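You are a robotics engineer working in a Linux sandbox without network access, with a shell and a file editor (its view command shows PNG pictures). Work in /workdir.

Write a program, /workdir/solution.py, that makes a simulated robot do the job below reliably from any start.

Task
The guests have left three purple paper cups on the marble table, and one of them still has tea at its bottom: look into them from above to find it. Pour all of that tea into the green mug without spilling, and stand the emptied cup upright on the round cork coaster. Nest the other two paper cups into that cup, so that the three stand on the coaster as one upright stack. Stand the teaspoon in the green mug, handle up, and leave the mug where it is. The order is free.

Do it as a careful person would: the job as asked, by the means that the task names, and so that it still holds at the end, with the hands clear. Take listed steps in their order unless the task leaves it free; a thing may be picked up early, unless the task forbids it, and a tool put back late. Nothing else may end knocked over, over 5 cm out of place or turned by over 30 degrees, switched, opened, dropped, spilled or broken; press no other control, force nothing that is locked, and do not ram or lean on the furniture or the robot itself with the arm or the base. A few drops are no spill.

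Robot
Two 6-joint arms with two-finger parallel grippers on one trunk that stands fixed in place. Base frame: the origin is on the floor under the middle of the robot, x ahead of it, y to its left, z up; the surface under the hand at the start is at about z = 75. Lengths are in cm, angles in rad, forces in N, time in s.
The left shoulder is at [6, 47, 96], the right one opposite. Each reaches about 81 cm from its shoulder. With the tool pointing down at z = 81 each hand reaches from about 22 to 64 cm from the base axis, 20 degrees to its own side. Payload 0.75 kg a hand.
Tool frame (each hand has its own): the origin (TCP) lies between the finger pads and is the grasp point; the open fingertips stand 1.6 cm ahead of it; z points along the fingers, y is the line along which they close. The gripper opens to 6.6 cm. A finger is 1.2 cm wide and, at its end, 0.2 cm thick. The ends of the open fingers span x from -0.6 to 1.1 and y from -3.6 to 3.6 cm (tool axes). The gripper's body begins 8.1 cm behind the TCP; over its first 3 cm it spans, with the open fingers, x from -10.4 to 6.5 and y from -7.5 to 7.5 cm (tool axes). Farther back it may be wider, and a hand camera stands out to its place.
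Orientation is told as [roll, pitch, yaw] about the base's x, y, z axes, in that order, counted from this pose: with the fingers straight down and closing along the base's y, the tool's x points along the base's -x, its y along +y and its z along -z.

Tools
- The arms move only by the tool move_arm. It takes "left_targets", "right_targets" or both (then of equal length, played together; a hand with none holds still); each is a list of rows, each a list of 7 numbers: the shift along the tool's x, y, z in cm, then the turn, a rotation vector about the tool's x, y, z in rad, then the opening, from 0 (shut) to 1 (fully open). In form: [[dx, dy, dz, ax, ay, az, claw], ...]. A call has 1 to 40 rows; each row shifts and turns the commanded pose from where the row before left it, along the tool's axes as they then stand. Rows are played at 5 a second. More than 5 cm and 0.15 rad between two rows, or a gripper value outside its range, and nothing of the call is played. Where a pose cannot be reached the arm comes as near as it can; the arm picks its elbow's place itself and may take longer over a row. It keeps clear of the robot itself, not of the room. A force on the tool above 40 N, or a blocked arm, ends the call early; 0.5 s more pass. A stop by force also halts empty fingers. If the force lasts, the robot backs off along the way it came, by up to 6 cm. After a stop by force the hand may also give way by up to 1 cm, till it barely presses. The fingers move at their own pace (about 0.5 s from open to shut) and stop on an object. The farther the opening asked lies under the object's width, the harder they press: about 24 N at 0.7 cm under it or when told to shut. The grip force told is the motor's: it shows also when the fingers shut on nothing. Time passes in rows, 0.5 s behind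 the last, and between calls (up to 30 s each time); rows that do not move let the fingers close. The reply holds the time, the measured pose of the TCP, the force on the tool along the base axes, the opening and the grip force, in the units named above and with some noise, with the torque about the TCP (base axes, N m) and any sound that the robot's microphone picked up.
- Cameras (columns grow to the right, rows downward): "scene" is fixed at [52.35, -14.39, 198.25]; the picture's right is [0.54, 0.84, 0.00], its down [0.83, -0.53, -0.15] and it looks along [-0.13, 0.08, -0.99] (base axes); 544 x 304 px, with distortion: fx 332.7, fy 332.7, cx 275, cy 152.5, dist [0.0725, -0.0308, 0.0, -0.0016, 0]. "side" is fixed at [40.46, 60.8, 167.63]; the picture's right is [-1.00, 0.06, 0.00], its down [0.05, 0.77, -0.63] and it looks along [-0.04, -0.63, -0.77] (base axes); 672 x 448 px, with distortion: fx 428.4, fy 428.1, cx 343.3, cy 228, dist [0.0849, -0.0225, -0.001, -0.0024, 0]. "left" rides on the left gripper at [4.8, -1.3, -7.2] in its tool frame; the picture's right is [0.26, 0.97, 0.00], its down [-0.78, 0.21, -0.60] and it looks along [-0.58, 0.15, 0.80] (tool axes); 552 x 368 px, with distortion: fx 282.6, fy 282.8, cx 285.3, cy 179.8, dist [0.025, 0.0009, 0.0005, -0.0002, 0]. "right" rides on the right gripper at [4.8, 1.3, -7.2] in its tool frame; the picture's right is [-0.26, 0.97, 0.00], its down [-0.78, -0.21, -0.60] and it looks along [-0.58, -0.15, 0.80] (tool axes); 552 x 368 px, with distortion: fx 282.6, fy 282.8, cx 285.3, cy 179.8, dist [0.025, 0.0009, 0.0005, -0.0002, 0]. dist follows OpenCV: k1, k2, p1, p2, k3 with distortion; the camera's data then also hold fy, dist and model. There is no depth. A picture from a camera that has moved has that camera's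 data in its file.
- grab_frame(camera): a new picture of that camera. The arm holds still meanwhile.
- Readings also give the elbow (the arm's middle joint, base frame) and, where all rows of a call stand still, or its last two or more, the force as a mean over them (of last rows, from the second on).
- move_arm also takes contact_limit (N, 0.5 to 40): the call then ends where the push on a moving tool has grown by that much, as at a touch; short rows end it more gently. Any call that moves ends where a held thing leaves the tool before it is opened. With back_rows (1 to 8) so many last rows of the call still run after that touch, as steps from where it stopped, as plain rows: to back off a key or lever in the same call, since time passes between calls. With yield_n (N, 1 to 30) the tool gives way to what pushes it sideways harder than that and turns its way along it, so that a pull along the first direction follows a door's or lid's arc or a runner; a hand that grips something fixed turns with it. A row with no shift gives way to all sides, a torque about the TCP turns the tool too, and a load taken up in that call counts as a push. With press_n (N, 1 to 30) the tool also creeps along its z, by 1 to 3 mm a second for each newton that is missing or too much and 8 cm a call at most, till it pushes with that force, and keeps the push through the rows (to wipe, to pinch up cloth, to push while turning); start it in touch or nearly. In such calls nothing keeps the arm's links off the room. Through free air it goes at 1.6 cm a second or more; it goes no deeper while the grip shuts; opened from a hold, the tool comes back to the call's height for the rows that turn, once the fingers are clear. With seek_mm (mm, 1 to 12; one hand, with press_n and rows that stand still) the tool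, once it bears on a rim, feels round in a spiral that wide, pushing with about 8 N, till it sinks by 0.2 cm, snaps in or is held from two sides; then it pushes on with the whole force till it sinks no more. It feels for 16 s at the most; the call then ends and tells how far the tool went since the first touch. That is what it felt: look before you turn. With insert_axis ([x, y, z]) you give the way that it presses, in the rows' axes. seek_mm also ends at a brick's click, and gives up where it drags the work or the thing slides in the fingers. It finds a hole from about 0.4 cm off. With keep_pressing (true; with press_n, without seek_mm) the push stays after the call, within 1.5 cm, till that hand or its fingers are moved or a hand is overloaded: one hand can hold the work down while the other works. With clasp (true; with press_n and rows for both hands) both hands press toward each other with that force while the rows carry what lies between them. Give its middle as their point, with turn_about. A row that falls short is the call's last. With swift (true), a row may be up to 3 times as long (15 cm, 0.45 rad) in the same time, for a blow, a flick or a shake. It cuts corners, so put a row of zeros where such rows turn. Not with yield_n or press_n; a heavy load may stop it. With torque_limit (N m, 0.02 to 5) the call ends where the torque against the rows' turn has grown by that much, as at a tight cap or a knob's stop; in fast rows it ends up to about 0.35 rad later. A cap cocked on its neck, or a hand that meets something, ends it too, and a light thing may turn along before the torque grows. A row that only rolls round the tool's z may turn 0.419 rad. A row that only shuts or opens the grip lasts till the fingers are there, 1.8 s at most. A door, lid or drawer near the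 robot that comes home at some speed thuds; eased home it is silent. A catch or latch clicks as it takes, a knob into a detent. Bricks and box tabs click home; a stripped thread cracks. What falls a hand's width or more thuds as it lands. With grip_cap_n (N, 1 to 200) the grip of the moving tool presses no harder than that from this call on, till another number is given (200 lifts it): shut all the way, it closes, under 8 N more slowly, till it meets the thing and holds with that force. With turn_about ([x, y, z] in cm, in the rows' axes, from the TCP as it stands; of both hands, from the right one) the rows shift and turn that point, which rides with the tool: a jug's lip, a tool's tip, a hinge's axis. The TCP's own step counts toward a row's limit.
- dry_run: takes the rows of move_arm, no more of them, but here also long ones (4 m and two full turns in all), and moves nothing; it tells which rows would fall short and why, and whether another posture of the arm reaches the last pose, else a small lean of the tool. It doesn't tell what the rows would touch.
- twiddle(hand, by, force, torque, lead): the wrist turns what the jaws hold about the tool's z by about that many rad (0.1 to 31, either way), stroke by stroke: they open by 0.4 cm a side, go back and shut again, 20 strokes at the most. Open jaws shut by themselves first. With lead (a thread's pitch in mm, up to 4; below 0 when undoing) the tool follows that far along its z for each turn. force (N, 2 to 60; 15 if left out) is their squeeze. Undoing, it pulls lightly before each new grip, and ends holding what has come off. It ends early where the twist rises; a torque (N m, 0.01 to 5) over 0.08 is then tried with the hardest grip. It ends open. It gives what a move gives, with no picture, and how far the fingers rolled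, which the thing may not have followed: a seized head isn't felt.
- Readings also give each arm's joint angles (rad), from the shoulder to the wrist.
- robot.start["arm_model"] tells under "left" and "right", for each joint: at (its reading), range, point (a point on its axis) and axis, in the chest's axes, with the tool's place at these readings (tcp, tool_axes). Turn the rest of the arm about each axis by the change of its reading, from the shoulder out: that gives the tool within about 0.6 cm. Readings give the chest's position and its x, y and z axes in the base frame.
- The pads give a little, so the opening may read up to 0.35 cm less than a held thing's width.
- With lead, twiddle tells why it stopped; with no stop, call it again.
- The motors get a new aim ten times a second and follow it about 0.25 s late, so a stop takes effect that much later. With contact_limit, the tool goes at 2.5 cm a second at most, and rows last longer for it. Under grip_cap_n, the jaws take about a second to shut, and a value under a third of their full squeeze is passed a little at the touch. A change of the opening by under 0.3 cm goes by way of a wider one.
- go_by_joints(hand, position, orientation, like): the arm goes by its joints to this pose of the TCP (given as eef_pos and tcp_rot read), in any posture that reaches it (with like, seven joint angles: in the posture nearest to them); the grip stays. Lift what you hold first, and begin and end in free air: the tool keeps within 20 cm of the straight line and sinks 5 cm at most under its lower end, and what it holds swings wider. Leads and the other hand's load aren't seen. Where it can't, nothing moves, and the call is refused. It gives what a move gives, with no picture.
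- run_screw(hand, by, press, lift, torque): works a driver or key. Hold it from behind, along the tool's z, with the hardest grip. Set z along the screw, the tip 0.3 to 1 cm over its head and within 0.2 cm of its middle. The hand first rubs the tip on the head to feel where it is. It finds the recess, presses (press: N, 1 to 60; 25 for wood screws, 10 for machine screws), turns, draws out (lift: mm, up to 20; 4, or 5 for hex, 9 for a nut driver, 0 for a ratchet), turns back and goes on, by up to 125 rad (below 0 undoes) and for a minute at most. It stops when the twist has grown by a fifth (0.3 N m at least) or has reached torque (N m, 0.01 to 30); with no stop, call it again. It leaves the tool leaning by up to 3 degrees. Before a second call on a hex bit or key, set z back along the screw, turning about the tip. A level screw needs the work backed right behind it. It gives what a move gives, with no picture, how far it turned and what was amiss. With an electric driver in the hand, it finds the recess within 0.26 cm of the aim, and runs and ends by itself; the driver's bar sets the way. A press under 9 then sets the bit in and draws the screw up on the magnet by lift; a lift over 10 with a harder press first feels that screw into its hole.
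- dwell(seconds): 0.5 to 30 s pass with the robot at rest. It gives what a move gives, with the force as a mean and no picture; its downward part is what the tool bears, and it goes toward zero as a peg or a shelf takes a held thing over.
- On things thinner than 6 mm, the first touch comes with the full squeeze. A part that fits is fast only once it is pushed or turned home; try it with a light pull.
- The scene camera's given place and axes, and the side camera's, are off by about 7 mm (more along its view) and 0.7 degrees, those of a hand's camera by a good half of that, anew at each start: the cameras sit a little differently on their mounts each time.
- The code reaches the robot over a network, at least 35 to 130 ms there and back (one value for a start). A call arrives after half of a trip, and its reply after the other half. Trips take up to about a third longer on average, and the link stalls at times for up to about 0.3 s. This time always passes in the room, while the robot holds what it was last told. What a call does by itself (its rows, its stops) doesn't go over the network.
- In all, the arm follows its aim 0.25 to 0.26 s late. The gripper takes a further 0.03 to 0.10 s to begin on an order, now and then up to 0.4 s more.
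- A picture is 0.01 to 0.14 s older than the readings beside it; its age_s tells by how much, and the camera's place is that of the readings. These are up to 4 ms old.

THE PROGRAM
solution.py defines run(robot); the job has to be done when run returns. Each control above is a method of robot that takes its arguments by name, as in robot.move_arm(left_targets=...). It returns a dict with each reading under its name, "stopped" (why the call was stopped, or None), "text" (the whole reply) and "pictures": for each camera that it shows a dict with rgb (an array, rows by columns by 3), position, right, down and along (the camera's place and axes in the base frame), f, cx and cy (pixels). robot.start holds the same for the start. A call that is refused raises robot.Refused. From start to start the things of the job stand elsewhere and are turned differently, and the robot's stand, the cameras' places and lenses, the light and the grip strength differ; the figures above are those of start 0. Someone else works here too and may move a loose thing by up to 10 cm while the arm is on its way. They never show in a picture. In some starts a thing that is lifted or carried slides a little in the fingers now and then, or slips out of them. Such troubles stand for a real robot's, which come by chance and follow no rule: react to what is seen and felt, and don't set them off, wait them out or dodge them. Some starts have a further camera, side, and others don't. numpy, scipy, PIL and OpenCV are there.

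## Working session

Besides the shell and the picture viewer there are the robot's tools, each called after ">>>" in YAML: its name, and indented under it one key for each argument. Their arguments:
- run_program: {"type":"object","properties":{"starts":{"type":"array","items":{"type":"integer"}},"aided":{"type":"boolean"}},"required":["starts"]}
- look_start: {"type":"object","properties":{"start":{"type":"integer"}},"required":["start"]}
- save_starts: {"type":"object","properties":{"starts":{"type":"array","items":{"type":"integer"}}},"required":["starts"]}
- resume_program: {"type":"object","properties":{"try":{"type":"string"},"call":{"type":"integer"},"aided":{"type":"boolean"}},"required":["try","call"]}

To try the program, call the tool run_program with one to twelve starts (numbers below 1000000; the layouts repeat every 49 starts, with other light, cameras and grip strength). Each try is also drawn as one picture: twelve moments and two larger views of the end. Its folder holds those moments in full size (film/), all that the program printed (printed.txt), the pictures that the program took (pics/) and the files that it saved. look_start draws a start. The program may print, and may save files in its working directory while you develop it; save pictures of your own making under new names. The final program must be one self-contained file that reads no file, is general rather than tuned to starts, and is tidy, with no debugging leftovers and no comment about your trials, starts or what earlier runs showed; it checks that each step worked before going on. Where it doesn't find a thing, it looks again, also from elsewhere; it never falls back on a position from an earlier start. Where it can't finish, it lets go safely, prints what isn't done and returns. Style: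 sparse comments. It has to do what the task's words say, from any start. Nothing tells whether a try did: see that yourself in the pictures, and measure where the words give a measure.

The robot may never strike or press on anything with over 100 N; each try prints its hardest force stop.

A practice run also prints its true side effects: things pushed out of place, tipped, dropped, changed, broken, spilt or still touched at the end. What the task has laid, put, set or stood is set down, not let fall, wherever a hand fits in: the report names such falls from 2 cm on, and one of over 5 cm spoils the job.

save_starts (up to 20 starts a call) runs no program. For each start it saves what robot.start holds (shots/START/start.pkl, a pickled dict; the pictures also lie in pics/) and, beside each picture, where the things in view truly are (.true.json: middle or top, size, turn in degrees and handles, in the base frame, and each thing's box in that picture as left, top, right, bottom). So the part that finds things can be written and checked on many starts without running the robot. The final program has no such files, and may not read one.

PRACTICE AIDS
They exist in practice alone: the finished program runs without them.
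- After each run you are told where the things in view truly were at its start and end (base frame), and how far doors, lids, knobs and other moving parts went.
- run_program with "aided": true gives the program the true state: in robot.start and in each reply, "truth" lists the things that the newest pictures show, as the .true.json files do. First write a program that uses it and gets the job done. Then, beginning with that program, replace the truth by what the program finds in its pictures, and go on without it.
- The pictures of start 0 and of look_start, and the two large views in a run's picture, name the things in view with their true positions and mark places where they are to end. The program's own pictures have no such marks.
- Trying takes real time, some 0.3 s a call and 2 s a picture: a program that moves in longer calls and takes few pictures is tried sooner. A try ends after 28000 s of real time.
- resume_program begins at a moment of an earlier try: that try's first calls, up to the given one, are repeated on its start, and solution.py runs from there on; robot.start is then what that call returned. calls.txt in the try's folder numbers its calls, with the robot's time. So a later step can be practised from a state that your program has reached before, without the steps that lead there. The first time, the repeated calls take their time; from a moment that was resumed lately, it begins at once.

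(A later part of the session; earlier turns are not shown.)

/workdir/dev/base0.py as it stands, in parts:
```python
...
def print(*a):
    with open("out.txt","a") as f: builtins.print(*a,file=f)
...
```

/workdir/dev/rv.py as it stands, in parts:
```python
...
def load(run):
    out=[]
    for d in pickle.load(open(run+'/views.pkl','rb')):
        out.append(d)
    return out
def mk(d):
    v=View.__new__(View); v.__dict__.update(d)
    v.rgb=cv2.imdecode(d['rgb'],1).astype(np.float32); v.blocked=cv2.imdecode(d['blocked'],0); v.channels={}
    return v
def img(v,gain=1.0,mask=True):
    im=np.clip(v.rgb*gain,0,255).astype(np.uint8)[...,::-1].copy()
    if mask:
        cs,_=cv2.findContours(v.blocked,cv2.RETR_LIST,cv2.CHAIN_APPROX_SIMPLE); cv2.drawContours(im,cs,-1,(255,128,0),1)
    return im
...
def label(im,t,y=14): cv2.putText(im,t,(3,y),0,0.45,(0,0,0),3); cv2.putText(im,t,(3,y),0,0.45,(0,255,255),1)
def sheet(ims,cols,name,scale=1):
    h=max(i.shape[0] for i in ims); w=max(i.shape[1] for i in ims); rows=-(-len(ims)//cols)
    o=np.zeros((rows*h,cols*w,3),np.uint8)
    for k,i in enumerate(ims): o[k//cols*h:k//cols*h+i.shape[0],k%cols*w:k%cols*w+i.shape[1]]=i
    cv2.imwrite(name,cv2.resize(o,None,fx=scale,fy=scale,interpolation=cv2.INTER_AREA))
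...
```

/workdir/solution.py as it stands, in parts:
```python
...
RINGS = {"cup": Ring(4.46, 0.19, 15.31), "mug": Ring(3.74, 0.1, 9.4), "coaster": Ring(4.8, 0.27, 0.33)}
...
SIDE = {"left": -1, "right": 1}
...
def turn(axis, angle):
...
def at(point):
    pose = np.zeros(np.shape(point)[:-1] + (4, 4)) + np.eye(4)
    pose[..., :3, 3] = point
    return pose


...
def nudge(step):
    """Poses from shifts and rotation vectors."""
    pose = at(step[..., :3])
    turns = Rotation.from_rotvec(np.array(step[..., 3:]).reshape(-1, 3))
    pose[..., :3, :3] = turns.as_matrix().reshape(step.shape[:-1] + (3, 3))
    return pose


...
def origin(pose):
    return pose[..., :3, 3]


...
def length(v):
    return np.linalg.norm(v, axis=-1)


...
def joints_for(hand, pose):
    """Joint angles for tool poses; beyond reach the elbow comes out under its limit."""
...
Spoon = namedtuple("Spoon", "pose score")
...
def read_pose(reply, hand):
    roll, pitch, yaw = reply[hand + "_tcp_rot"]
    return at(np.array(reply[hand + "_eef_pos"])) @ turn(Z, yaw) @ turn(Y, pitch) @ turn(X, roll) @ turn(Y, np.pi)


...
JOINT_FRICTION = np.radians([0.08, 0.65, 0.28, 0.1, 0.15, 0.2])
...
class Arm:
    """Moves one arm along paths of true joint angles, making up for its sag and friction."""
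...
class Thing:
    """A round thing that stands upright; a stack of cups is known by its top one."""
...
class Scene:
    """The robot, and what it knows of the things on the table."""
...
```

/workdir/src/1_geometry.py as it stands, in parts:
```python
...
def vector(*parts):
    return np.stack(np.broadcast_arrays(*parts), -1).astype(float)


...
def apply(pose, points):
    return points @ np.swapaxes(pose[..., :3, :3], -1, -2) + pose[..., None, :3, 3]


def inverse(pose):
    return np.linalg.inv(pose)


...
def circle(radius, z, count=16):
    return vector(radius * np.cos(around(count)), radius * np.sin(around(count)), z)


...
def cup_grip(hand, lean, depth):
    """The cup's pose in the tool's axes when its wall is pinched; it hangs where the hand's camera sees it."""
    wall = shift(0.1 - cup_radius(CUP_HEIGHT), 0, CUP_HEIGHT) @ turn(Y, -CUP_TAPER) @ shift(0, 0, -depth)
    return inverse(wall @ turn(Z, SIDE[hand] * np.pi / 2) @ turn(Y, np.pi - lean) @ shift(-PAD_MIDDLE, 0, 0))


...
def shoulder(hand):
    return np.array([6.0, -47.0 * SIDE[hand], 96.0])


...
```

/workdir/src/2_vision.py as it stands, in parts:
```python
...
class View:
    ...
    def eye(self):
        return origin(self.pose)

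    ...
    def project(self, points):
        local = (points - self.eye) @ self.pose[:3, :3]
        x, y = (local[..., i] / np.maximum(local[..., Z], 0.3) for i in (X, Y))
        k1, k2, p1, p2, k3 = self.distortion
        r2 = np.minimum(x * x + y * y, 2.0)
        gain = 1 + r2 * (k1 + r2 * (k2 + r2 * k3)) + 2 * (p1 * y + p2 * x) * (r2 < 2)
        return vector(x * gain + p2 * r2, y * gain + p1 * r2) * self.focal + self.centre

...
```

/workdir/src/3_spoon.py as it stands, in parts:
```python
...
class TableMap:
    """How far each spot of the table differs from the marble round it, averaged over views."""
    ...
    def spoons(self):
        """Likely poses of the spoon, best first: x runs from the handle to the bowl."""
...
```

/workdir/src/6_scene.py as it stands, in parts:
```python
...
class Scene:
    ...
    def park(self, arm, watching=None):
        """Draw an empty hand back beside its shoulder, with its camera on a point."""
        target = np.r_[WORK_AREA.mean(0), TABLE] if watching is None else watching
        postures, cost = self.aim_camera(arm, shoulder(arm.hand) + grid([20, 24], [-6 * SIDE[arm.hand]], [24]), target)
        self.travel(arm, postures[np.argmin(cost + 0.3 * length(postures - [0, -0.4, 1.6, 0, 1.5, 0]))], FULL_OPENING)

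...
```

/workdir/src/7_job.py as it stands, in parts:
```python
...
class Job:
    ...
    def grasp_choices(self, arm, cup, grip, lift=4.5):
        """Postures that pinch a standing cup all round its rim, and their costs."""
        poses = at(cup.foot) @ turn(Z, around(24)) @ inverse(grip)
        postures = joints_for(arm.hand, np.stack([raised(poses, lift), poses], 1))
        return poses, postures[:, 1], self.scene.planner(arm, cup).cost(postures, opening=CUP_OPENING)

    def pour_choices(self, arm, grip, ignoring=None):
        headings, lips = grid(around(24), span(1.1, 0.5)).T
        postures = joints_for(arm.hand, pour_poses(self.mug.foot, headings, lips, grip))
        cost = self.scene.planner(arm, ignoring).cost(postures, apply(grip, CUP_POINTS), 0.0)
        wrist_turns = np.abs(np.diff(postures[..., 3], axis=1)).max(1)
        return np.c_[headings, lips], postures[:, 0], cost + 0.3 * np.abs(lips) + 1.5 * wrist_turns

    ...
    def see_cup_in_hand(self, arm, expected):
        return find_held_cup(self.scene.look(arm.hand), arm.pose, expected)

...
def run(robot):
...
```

```bash
cd /workdir && sed -i 's/return find_held_cup(self.scene.look(arm.hand), arm.pose, expected)/return find_held_cup(self.scene.look(arm.hand), arm.pose)/' src/7_job.py && cat dev/vis0.py | head -30 && cat > dev/fake.py <<'EOF'
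import sys,pickle,json,glob,types,time,traceback; sys.path.insert(0,'/workdir')
import numpy as np
S=types.ModuleType('S'); exec(compile(''.join(open(f).read() for f in sorted(glob.glob('/workdir/src/[0-9]*.py'))),'/workdir/solution.py','exec'),S.__dict__)
globals().update({k:v for k,v in S.__dict__.items() if not k.startswith('__')})
def layout(i):
    L={'cup':[]}; seen=set()
    for f in glob.glob(f'/workdir/shots/{i}/pics/*.true.json'):
        j=json.load(open(f)); j=j['things'] if isinstance(j,dict) else j
        for t in j:
            if 'centre' not in t: continue
            c=np.array(t['centre'],float); key=(t['name'],tuple(c))
            if key in seen: continue
            seen.add(key); a=np.radians(t['yaw']); c[2]=75
            if t['name']=='used paper cup': L['cup'].append(c)
            elif t['name']=='mug': L['mug']=c-1.87*np.array([np.cos(a),np.sin(a),0])
            elif t['name']=='coaster': L['coaster']=c
            elif t['name']=='teaspoon': L['spoon']=at(c+[0,0,.8])@turn(Z,a)
    L['cup'].sort(key=lambda c:length(c-L['mug']))
    return L
class Fake:
    class Refused(Exception): pass
    def __init__(s,i):
        s.start=pickle.load(open(f'/workdir/shots/{i}/start.pkl','rb')); s.r={k:v for k,v in s.start.items() if k!='pictures'}
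        s.cmd={h:read_pose(s.r,h) for h in SIDE}; s.t=0; s.n=0; s.qs=[]
    def move_arm(s,**kw):
        s.n+=1
        for h in SIDE:
            rows=kw.get(h+'_targets')
            if rows is None: continue
            assert len(rows)<=40
            for r in np.array(rows):
                assert length(r[:3])<=5 and length(r[3:6])<=0.15,r
                s.cmd[h]=s.cmd[h]@nudge(r[:6]); s.t+=0.2; s.qs.append(joints_for(h,s.cmd[h]))
            s.t+=0.6
            s.r[h+'_eef_pos']=origin(s.cmd[h]); s.r[h+'_tcp_rot']=Rotation.from_matrix((s.cmd[h]@turn(Y,np.pi))[:3,:3]).as_euler('xyz')
            s.r[h+'_opening']=max(r[6]*6.6,0.5); s.r[h+'_gripper_force']=25
        s.r['stopped']=None; s.r['text']=''; s.r['time']=s.t
        return dict(s.r)
    def dwell(s,seconds): s.t+=seconds; return dict(s.r)
def stub(L):
    def find(s):
        if s.things: return
        for c in L['cup']: s.things.append(Thing(s.survey,'cup',c))
        for k in('mug','coaster'): s.things.append(Thing(s.survey,k,L[k]))
    Scene.find_everything=find; Scene.look=lambda s,c:types.SimpleNamespace(camera=c); Scene.sight=lambda s,*a,**k:True; Scene.sight_all=lambda s,v:None
    Scene.confirm=lambda s,*a,**k:0.0; Scene.spoons_in=lambda s,*a,**k:[Spoon(L['spoon'],1)]
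    n=[0]
    def tea(v,foot,m):
        if m is RINGS['mug']: return 1.0
        if length(foot-L['cup'][0])<1 and not n[0]: n[0]=1; return 1.0
        return 0.0
    S.tea_share=tea; Job.see_cup_in_hand=lambda j,a,e:e; Arm.settle=lambda *a,**k:None; S.JOINT_FRICTION[:]=0
if __name__=='__main__':
    for i in map(int,sys.argv[1:]):
        L=layout(i); stub(L); r=Fake(i); t=time.time()
        try: run(r); res='ok'
        except Setback as e: res=str(e)+' '+' '.join(x.name for x in traceback.extract_tb(e.__traceback__)[2:])
        print(i,res,'sim %.0f calls %d cpu %.0f'%(r.t,r.n,time.time()-t),L['cup'][0][:2],L['mug'][:2].round())
EOF
python3 dev/fake.py $(seq 0 19)
```

```text
import numpy as np, cv2, pickle, json, glob
from scipy.spatial.transform import Rotation as Rot
from scipy.optimize import least_squares
from scipy.ndimage import map_coordinates
def rv(v): return Rot.from_rotvec(v).as_matrix()
def lg(R): return Rot.from_matrix(R).as_rotvec()
class Cam:
    def __init__(s,p):
        s.p=np.array(p['position'],float); R=np.array([p['right'],p['down'],p['along']],float).T
        u,_,v=np.linalg.svd(R); s.R=u@v
        s.f=np.array([p['f'],p.get('fy',p['f'])]); s.c=np.array([p['cx'],p['cy']]); s.d=np.array(p.get('dist',np.zeros(5)),float); s.rgb=p['rgb']
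    def proj(s,P,p=None,R=None):
        p=s.p if p is None else p; R=s.R if R is None else R
        q=(P-p)@R; z=np.maximum(q[...,2],0.5); x=q[...,0]/z; y=q[...,1]/z; r=np.minimum(x*x+y*y,3)
        k1,k2,p1,p2,k3=s.d; g=1+r*(k1+r*(k2+r*k3))
        return np.stack([x*g+2*p1*x*y+p2*(r+2*x*x),y*g+p1*(r+2*y*y)+2*p2*x*y],-1)*s.f+s.c
def circ(c,r,n=72):
    a=np.arange(n)*2*np.pi/n
    return np.array(c)+r*np.stack([np.cos(a),np.sin(a),0*a],-1)
def sil(c,r,b,eye,n=72):
    P=circ(c,r,n); out=(P-c)/r; t=np.cross([0,0,1],out); v=P-eye; m=np.cross(t,v); m/=np.linalg.norm(m,axis=1)[:,None]
    m*=np.sign((m*out).sum())
    return P+b*m, m
def truth(i):
    seen={}
    for f in glob.glob(f'/workdir/shots/{i}/pics/*.true.json'):
        for t in json.load(open(f))['things']:
            if 'centre' in t: seen[(t['name'],tuple(t['centre']))]=t
    return list(seen.values())
SH={'used paper cup':(90.35,4.5,0.15),'mug':(84.3,3.7,0.2),'coaster':(75.3,4.8,0.25)}
0 ok sim 282 calls 96 cpu 6 [39.8 -1.3] [ 40. -20.]
1 ok sim 294 calls 96 cpu 4 [38.3 18.8] [43. -1.]
2 the left arm finds no clear way pour carry upright_path first_clear sim 87 calls 26 cpu 2 [31.3 15.8] [35.  3.]
3 the left arm finds no clear way pour carry upright_path first_clear sim 81 calls 26 cpu 2 [32.7 16.2] [37.  1.]
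4 the left arm finds no clear way pour carry upright_path first_clear sim 84 calls 26 cpu 2 [37.  17.7] [36. -2.]
5 ok sim 317 calls 98 cpu 3 [36.1  7.9] [ 25. -10.]
6 ok sim 294 calls 96 cpu 5 [39.9  9.8] [43. -9.]
7 ok sim 281 calls 96 cpu 5 [40.9 -5. ] [ 31. -25.]
8 neither arm can pour pour sim 70 calls 22 cpu 2 [42.3 22.5] [49. -2.]
9 neither arm can pour pour sim 74 calls 22 cpu 2 [46.4 11.2] [ 46. -15.]
10 ok sim 286 calls 96 cpu 5 [44.8  2.2] [ 37. -19.]
11 ok sim 291 calls 96 cpu 5 [29.9 14. ] [46. -2.]Traceback (most recent call last):
  File "/workdir/dev/fake.py", line 56, in <module>
    try: run(r); res='ok'
         ~~~^^^
  File "/workdir/solution.py", line 1351, in run
    job.survey()
    ~~~~~~~~~~^^
  File "/workdir/solution.py", line 1213, in survey
    scene.find_everything()
    ~~~~~~~~~~~~~~~~~~~~~^^
  File "/workdir/dev/fake.py", line 44, in find
    for k in('mug','coaster'): s.things.append(Thing(s.survey,k,L[k]))
                                                                ~^^^
KeyError: 'coaster'
```

```bash
cd /workdir && python3 dev/rv.py runs/007_start0 v/a1.png 50 57 59 62 64 66 68 70 84 199 170 172
```

```text
(no output)
```

View /workdir/v/a1.png

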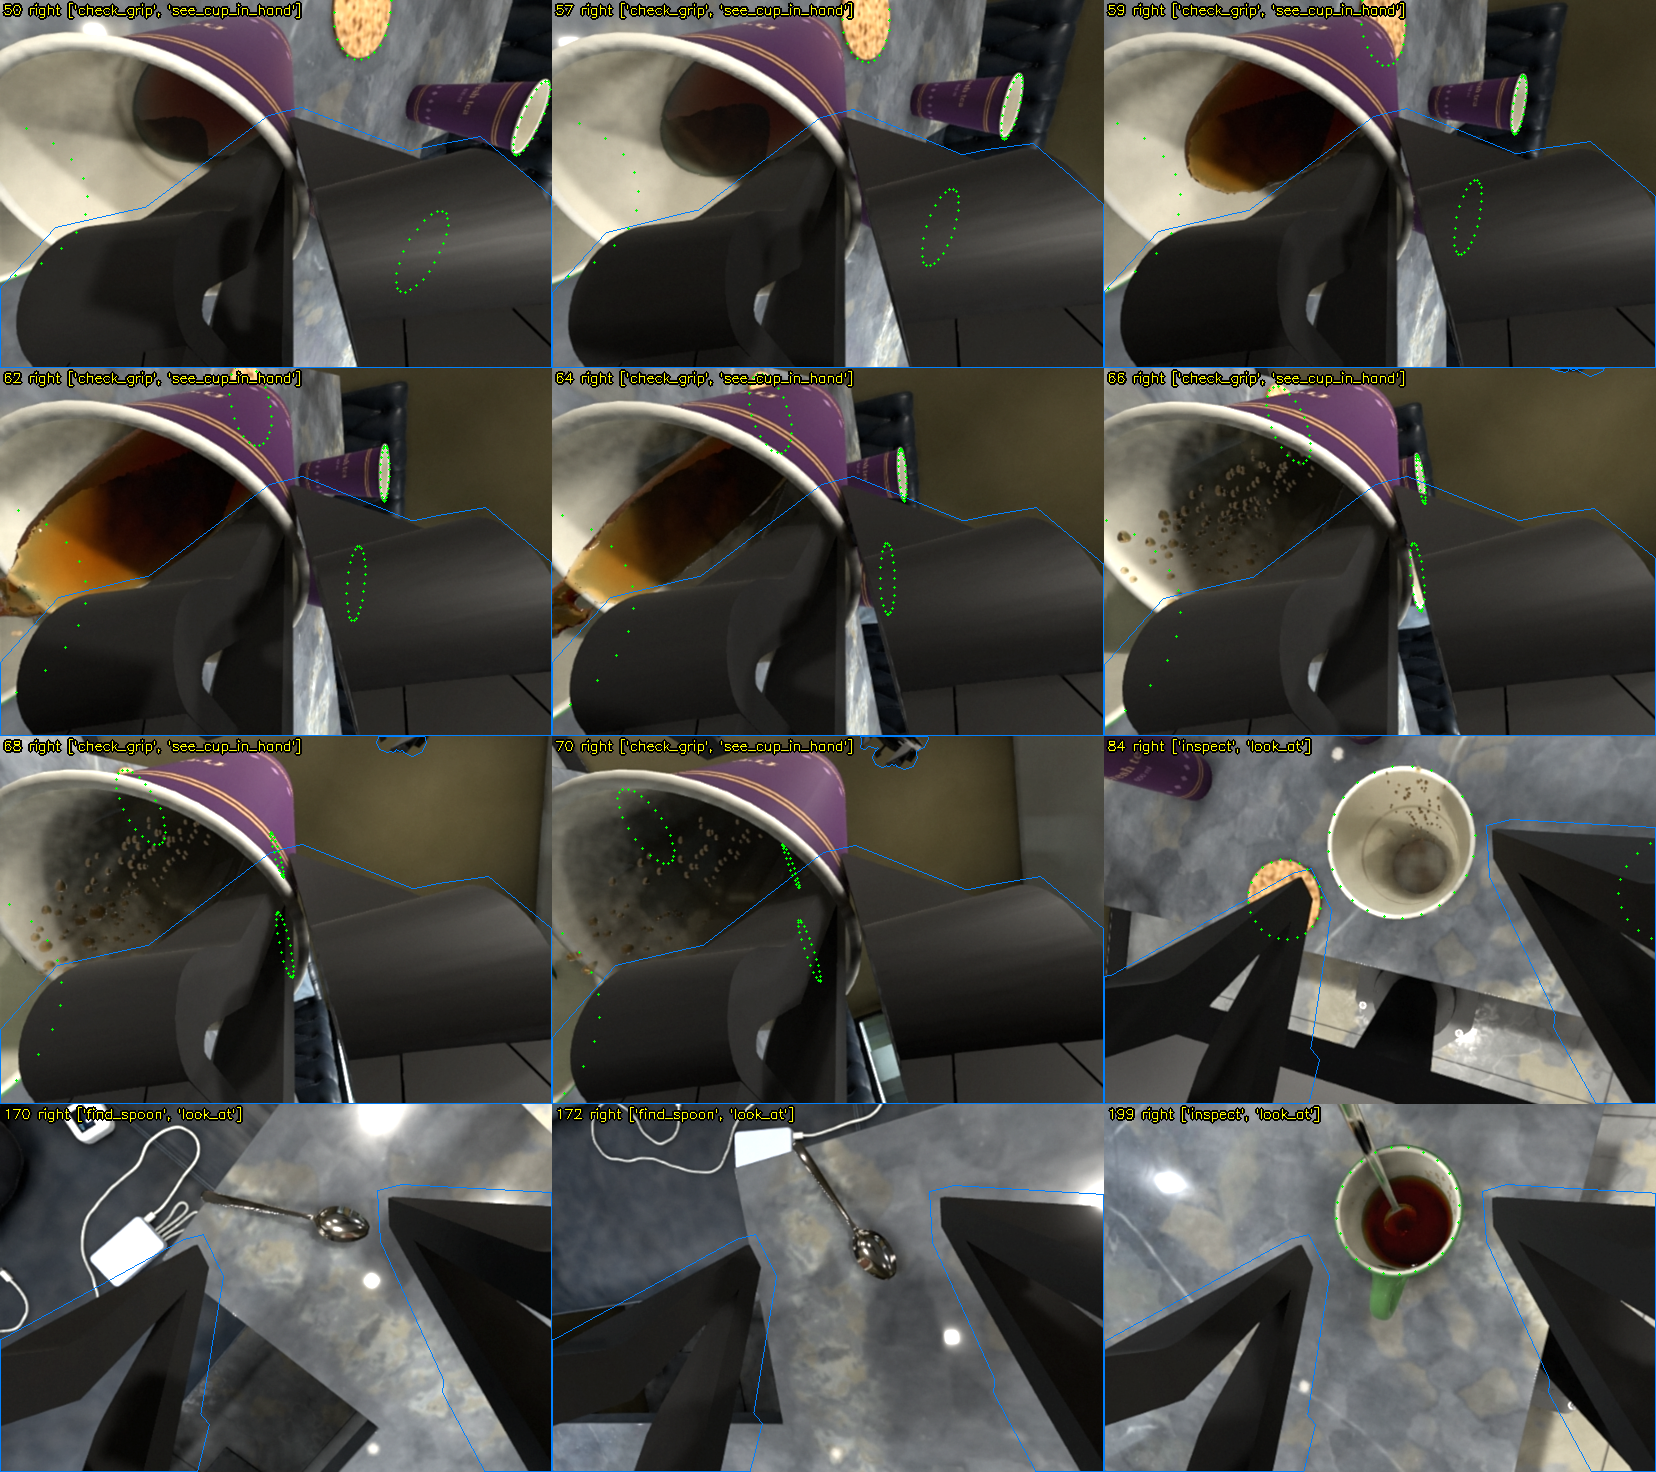

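```bash
cd /workdir && cat > /tmp/m.py <<'EOF'
import sys; sys.path.insert(0,'/workdir/dev')
from fake import *
S.POUR=np.array([[50, 1.8, 5.1], [58, 1.2, 4.0], [66, 1.0, 3.1],[73, 1.0, 2.6], [80, 0.9, 2.2], [88, 0.7, 2.2], [100, 0.5, 2.3]])
r=Fake(0); L=layout(0); stub(L); j=Job(r); sc=j.scene
for a in sc.arms: sc.park(a)
arm=sc.arms[1]
for lean in (0,0.2,0.4,0.55):
    print('lean',lean,'cols y=-35..15')
    for x in range(24,62,6):
        row=''
        for y in range(-35,16,5):
            sc.things=[Thing(sc.survey,'mug',np.array([x,y,75.]))]
            o,q,c=j.pour_choices(arm,cup_grip('right',lean,1.3))
            cup=Thing(sc.survey,'cup',np.array([x,y,75.])); sc.things=[cup]
            g=j.grasp_choices(arm,cup,cup_grip('right',lean,1.3))[2].min()
            row+=' %4.1f/%3.1f'%(c.min(),g)
        print(x,row.replace('inf',' - '))
EOF
python3 /tmp/m.py; python3 - <<'EOF'
import sys; sys.path.insert(0,'/workdir/dev')
from fake import *
for i in range(20):
    L=layout(i); d=lambda p:'%2.0f/%2.0f'%tuple(length((p-shoulder(h))[:2]) for h in SIDE)
    print(i,'cups',[d(c) for c in L['cup']],'mug',d(L['mug']) if 'mug' in L else '', 'co',d(L['coaster']) if 'coaster' in L else '','sp',d(origin(L['spoon'])) if 'spoon' in L else '')
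print(pickle.load(open('/workdir/shots/0/start.pkl','rb'))['arm_model']['right'])
EOF
```

```text
lean 0 cols y=-35..15
24   1.4/0.0  1.2/0.0  1.1/0.0  1.2/0.0  1.1/0.0  1.2/0.0  1.2/0.0  1.2/0.0  1.1/0.0  1.3/0.0   - / - 
30   1.1/0.0  1.1/0.0  1.1/0.0  1.1/0.0  1.1/0.0  1.1/0.0  1.1/0.0  1.1/0.0  1.2/0.0  1.4/0.2  2.1/ - 
36   1.0/0.0  1.0/0.0  1.0/0.0  1.0/0.0  1.0/0.0  1.0/0.0  1.0/0.0  1.0/0.0  1.2/0.0  1.4/ -    - / - 
42   1.0/0.0  1.0/0.0  1.0/0.0  1.0/0.0  1.0/0.0  1.0/0.0  1.0/0.0  1.2/0.0  1.4/0.7  2.3/ -    - / - 
48   1.0/0.0  1.0/0.0  1.0/0.0  1.0/0.0  1.0/0.0  1.0/0.0  1.2/0.0  1.4/0.6  1.9/ -    - / -    - / - 
54   1.0/0.0  1.0/0.0  1.0/0.0  1.0/0.0  1.1/0.0  1.2/0.0  1.4/ -   2.1/ -    - / -    - / -    - / - 
60   1.0/0.0  1.1/0.0  1.1/0.0  1.2/0.0  1.3/0.4  1.5/ -    - / -    - / -    - / -    - / -    - / - 
lean 0.2 cols y=-35..15
24   1.3/0.0  1.2/0.0  1.2/0.0  1.1/0.0  1.1/0.0  1.1/0.0  1.1/0.0  1.1/0.0  1.2/0.0  2.4/0.0   - /0.9
30   1.1/0.0  1.2/0.0  1.1/0.0  1.1/0.0  1.1/0.0  1.1/0.0  1.1/0.0  1.2/0.0  1.4/0.0  1.7/0.0  2.3/ - 
36   1.0/0.0  1.0/0.0  1.0/0.0  1.0/0.0  1.0/0.0  1.0/0.0  1.0/0.0  1.0/0.0  1.1/0.0  1.4/0.8   - / - 
42   1.0/0.0  1.0/0.0  1.0/0.0  1.0/0.0  1.0/0.0  1.0/0.0  1.1/0.0  1.1/0.0  1.4/0.2  2.1/ -    - / - 
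48   1.0/0.0  1.0/0.0  1.0/0.0  1.0/0.0  1.0/0.0  1.0/0.0  1.1/0.0  1.4/0.2  1.8/ -    - / -    - / - 
54   1.0/0.0  1.0/0.0  1.0/0.0  1.0/0.0  1.1/0.0  1.1/0.0  1.4/0.4  2.0/ -    - / -    - / -    - / - 
60   1.0/0.0  1.0/0.0  1.1/0.0  1.1/0.0  1.3/0.1  1.5/ -    - / -    - / -    - / -    - / -    - / - 
lean 0.4 cols y=-35..15
24   1.2/0.0  1.2/0.0  1.1/0.0  1.1/0.0  1.1/0.0  1.1/0.0  1.1/0.0  1.2/0.0  1.2/0.0  2.1/0.0   - /0.0
30   1.1/0.0  1.1/0.0  1.1/0.0  1.1/0.0  1.1/0.0  1.2/0.0  1.2/0.0  1.2/0.0  1.3/0.0  2.2/0.0   - /0.4
36   1.0/0.0  1.0/0.0  1.0/0.0  0.9/0.0  1.0/0.0  1.0/0.0  1.0/0.0  1.1/0.0  1.1/0.0  1.2/0.0   - / - 
42   1.0/0.0  0.9/0.0  1.0/0.0  0.9/0.0  0.9/0.0  1.0/0.0  1.0/0.0  1.1/0.0  1.2/0.0  2.4/1.1   - / - 
48   1.0/0.0  0.9/0.0  0.9/0.0  1.0/0.0  1.0/0.0  1.0/0.0  1.1/0.0  1.1/0.0  1.9/0.5   - / -    - / - 
54   1.0/0.0  1.0/0.0  1.0/0.0  1.0/0.0  1.0/0.0  1.1/0.0  1.2/0.0  2.1/0.8   - / -    - / -    - / - 
60   1.0/0.0  1.0/0.0  1.0/0.0  1.1/0.0  1.1/0.0  1.3/0.1   - / -    - / -    - / -    - / -    - / - 
lean 0.55 cols y=-35..15
24   1.2/0.0  1.1/0.0  1.1/0.0  1.1/0.0  1.1/0.0  1.1/0.0  1.2/0.0  1.2/0.0  1.3/0.0   - /0.0   - /0.0
30   1.1/0.0  1.1/0.0  1.1/0.0  1.1/0.0  1.1/0.0  1.2/0.0  1.2/0.0  1.2/0.0  2.1/0.0   - /0.0   - /0.0
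36   1.0/0.0  0.9/0.0  0.9/0.0  0.9/0.0  1.0/0.0  1.0/0.0  1.1/0.0  1.2/0.0  1.2/0.0  1.2/0.0  1.7/0.4
42   0.9/0.0  0.9/0.0  0.9/0.0  0.9/0.0  0.9/0.0  0.9/0.0  1.0/0.0  1.1/0.0  1.1/0.0  1.4/0.1   - / - 
48   0.9/0.0  0.9/0.0  0.9/0.0  0.9/0.0  0.9/0.0  1.0/0.0  1.0/0.0  1.2/0.0  1.3/0.0   - / -    - / - 
54   0.9/0.0  0.9/0.0  0.9/0.0  1.0/0.0  1.0/0.0  1.1/0.0  1.1/0.0  1.3/0.0   - / -    - / -    - / - 
60   1.0/0.0  1.0/0.0  1.0/0.0  1.1/0.0  1.2/0.0  1.2/0.0  1.6/0.2   - / -    - / -    - / -    - / - 
0 cups ['59/57', '63/74', '44/87'] mug 76/43 co 42/68 sp 109/40
1 cups ['43/73', '59/92', '42/92'] mug 61/59 co 27/94 sp 97/34
2 cups ['40/68', '52/92', '36/100'] mug 53/58 co 32/83 sp 95/24
3 cups ['41/69', '57/92', '35/104'] mug 56/58 co 40/92 sp 94/34
4 cups ['43/72', '57/89', '33/101'] mug 57/54 co 30/85 sp 87/37
5 cups ['49/63', '61/88', '36/94'] mug 60/42 co 31/75 sp 102/39
6 cups ['50/66', '60/95', '40/101'] mug 68/53 co 29/88 sp 94/36
7 cups ['63/55', '60/75', '47/88'] mug 76/33 co 40/67 sp 106/30
8 cups ['44/78', '63/96', '49/111'] mug 66/62 co 46/98 sp 102/49
9 cups ['54/71', '65/93', '45/105'] mug 74/52 co 41/82 sp 88/37
10 cups ['59/63', '63/90', '42/98'] mug 72/42 co 48/79 sp 100/37
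11 cups ['41/66', '50/87', '38/101'] mug 63/60 co 33/84 sp 89/23
12 cups ['43/79', '58/103', '44/116'] mug 59/69 co  sp 100/42
13 cups ['54/66', '65/87', '43/98'] mug 70/56 co 47/79 sp 101/39
14 cups ['49/57', '54/85', '39/85'] mug 65/37 co 31/73 sp 99/25
15 cups ['48/70', '59/94', '37/107'] mug 63/44 co 36/92 sp 85/37
16 cups ['44/75', '64/97', '44/100'] mug 54/66 co 29/86 sp 104/43
17 cups ['41/75', '56/98', '40/110'] mug 62/52 co 29/89 sp 94/36
18 cups ['44/65', '55/87', '33/92'] mug 69/46 co 31/76 sp 93/24
19 cups ['62/67', '58/91', '50/102'] mug 76/45 co 36/86 sp 109/46
{'at': [1.04126, 0.16598, 0.0, 1.25367, 0.00157, 1.73206, 1.03812], 'range': [[-3.05433, 3.05433], [-1.81514, 1.22173], [0.0, 0.0], [0.03491, 3.10669], [-3.05433, 3.05433], [-1.8326, 2.19911], [-3.05433, 3.05433]], 'point': [[6.0, -47.0, -4.81], [6.0, -47.0, 0.0], [6.0, -47.0, 0.0], [11.47, -37.65, 28.6], [21.46, -20.59, 31.62], [26.45, -12.06, 33.12], [26.38, -12.14, 22.65]], 'axis': [[0.0, 0.0, 1.0], [-0.8631, 0.5051, 0.0], [0.0, 0.0, 0.0], [-0.8631, 0.5051, 0.0], [0.4993, 0.8533, 0.1505], [-0.8632, 0.5049, 0.0015], [-0.0064, -0.008, -0.9999]], 'slides': [False, False, False, False, False, False, False], 'tcp': [26.33, -12.22, 13.15], 'tool_axes': [[-1.0, -0.0027, 0.0057], [-0.0027, 1.0, -0.008], [-0.0056, -0.008, -1.0]]}
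```

```bash
cd /workdir && cat > /tmp/s.py <<'EOF'
import sys; sys.path.insert(0,'/workdir/dev')
from rv import *
ims=[]; raw=[]
for run in ('runs/007_start0','runs/007_start1'):
  D=load(run); vs=[mk(d) for d in D if d['why'][-2:]==['find_spoon','look_at']]
  t=[t for t in vs[0].truth if t['name']=='teaspoon'][0]; c=np.array(t['centre'])
  sp=TableMap(vs,c[:2]-15,c[:2]+15).spoons()[0].pose
  for d in D:
    if d['camera']=='right' and (d['why'][-2:]==['find_spoon','look_at'] or d['why'][-1]=='stand_spoon'):
        v=mk(d); X_,Y_=np.meshgrid(np.arange(-8.5,8.5,0.025),np.arange(-2.2,2.2,0.025))
        px=v.project(apply(sp,vector(X_,Y_,0))).astype(np.float32)
        o=cv2.remap(img(v,1.3,False),px[...,0],px[...,1],cv2.INTER_CUBIC)
        for x in range(-8,9):
            for y in range(-2,3): cv2.circle(o,(int((x+8.5)*40),int((y+2.2)*40)),1,(0,255,0),-1)
        label(o,'%d eye %s'%(d['n'],apply(inverse(sp),v.eye[None])[0].round())); ims.append(o)
    if d['why'][-1]=='stand_spoon': o=img(mk(d),1.3); label(o,str(d['n'])); raw.append(o)
sheet(ims,2,'v/a1.png'); sheet(raw,4,'v/a2.png',0.75)
EOF
python3 /tmp/s.py
```

```text
(no output)
```

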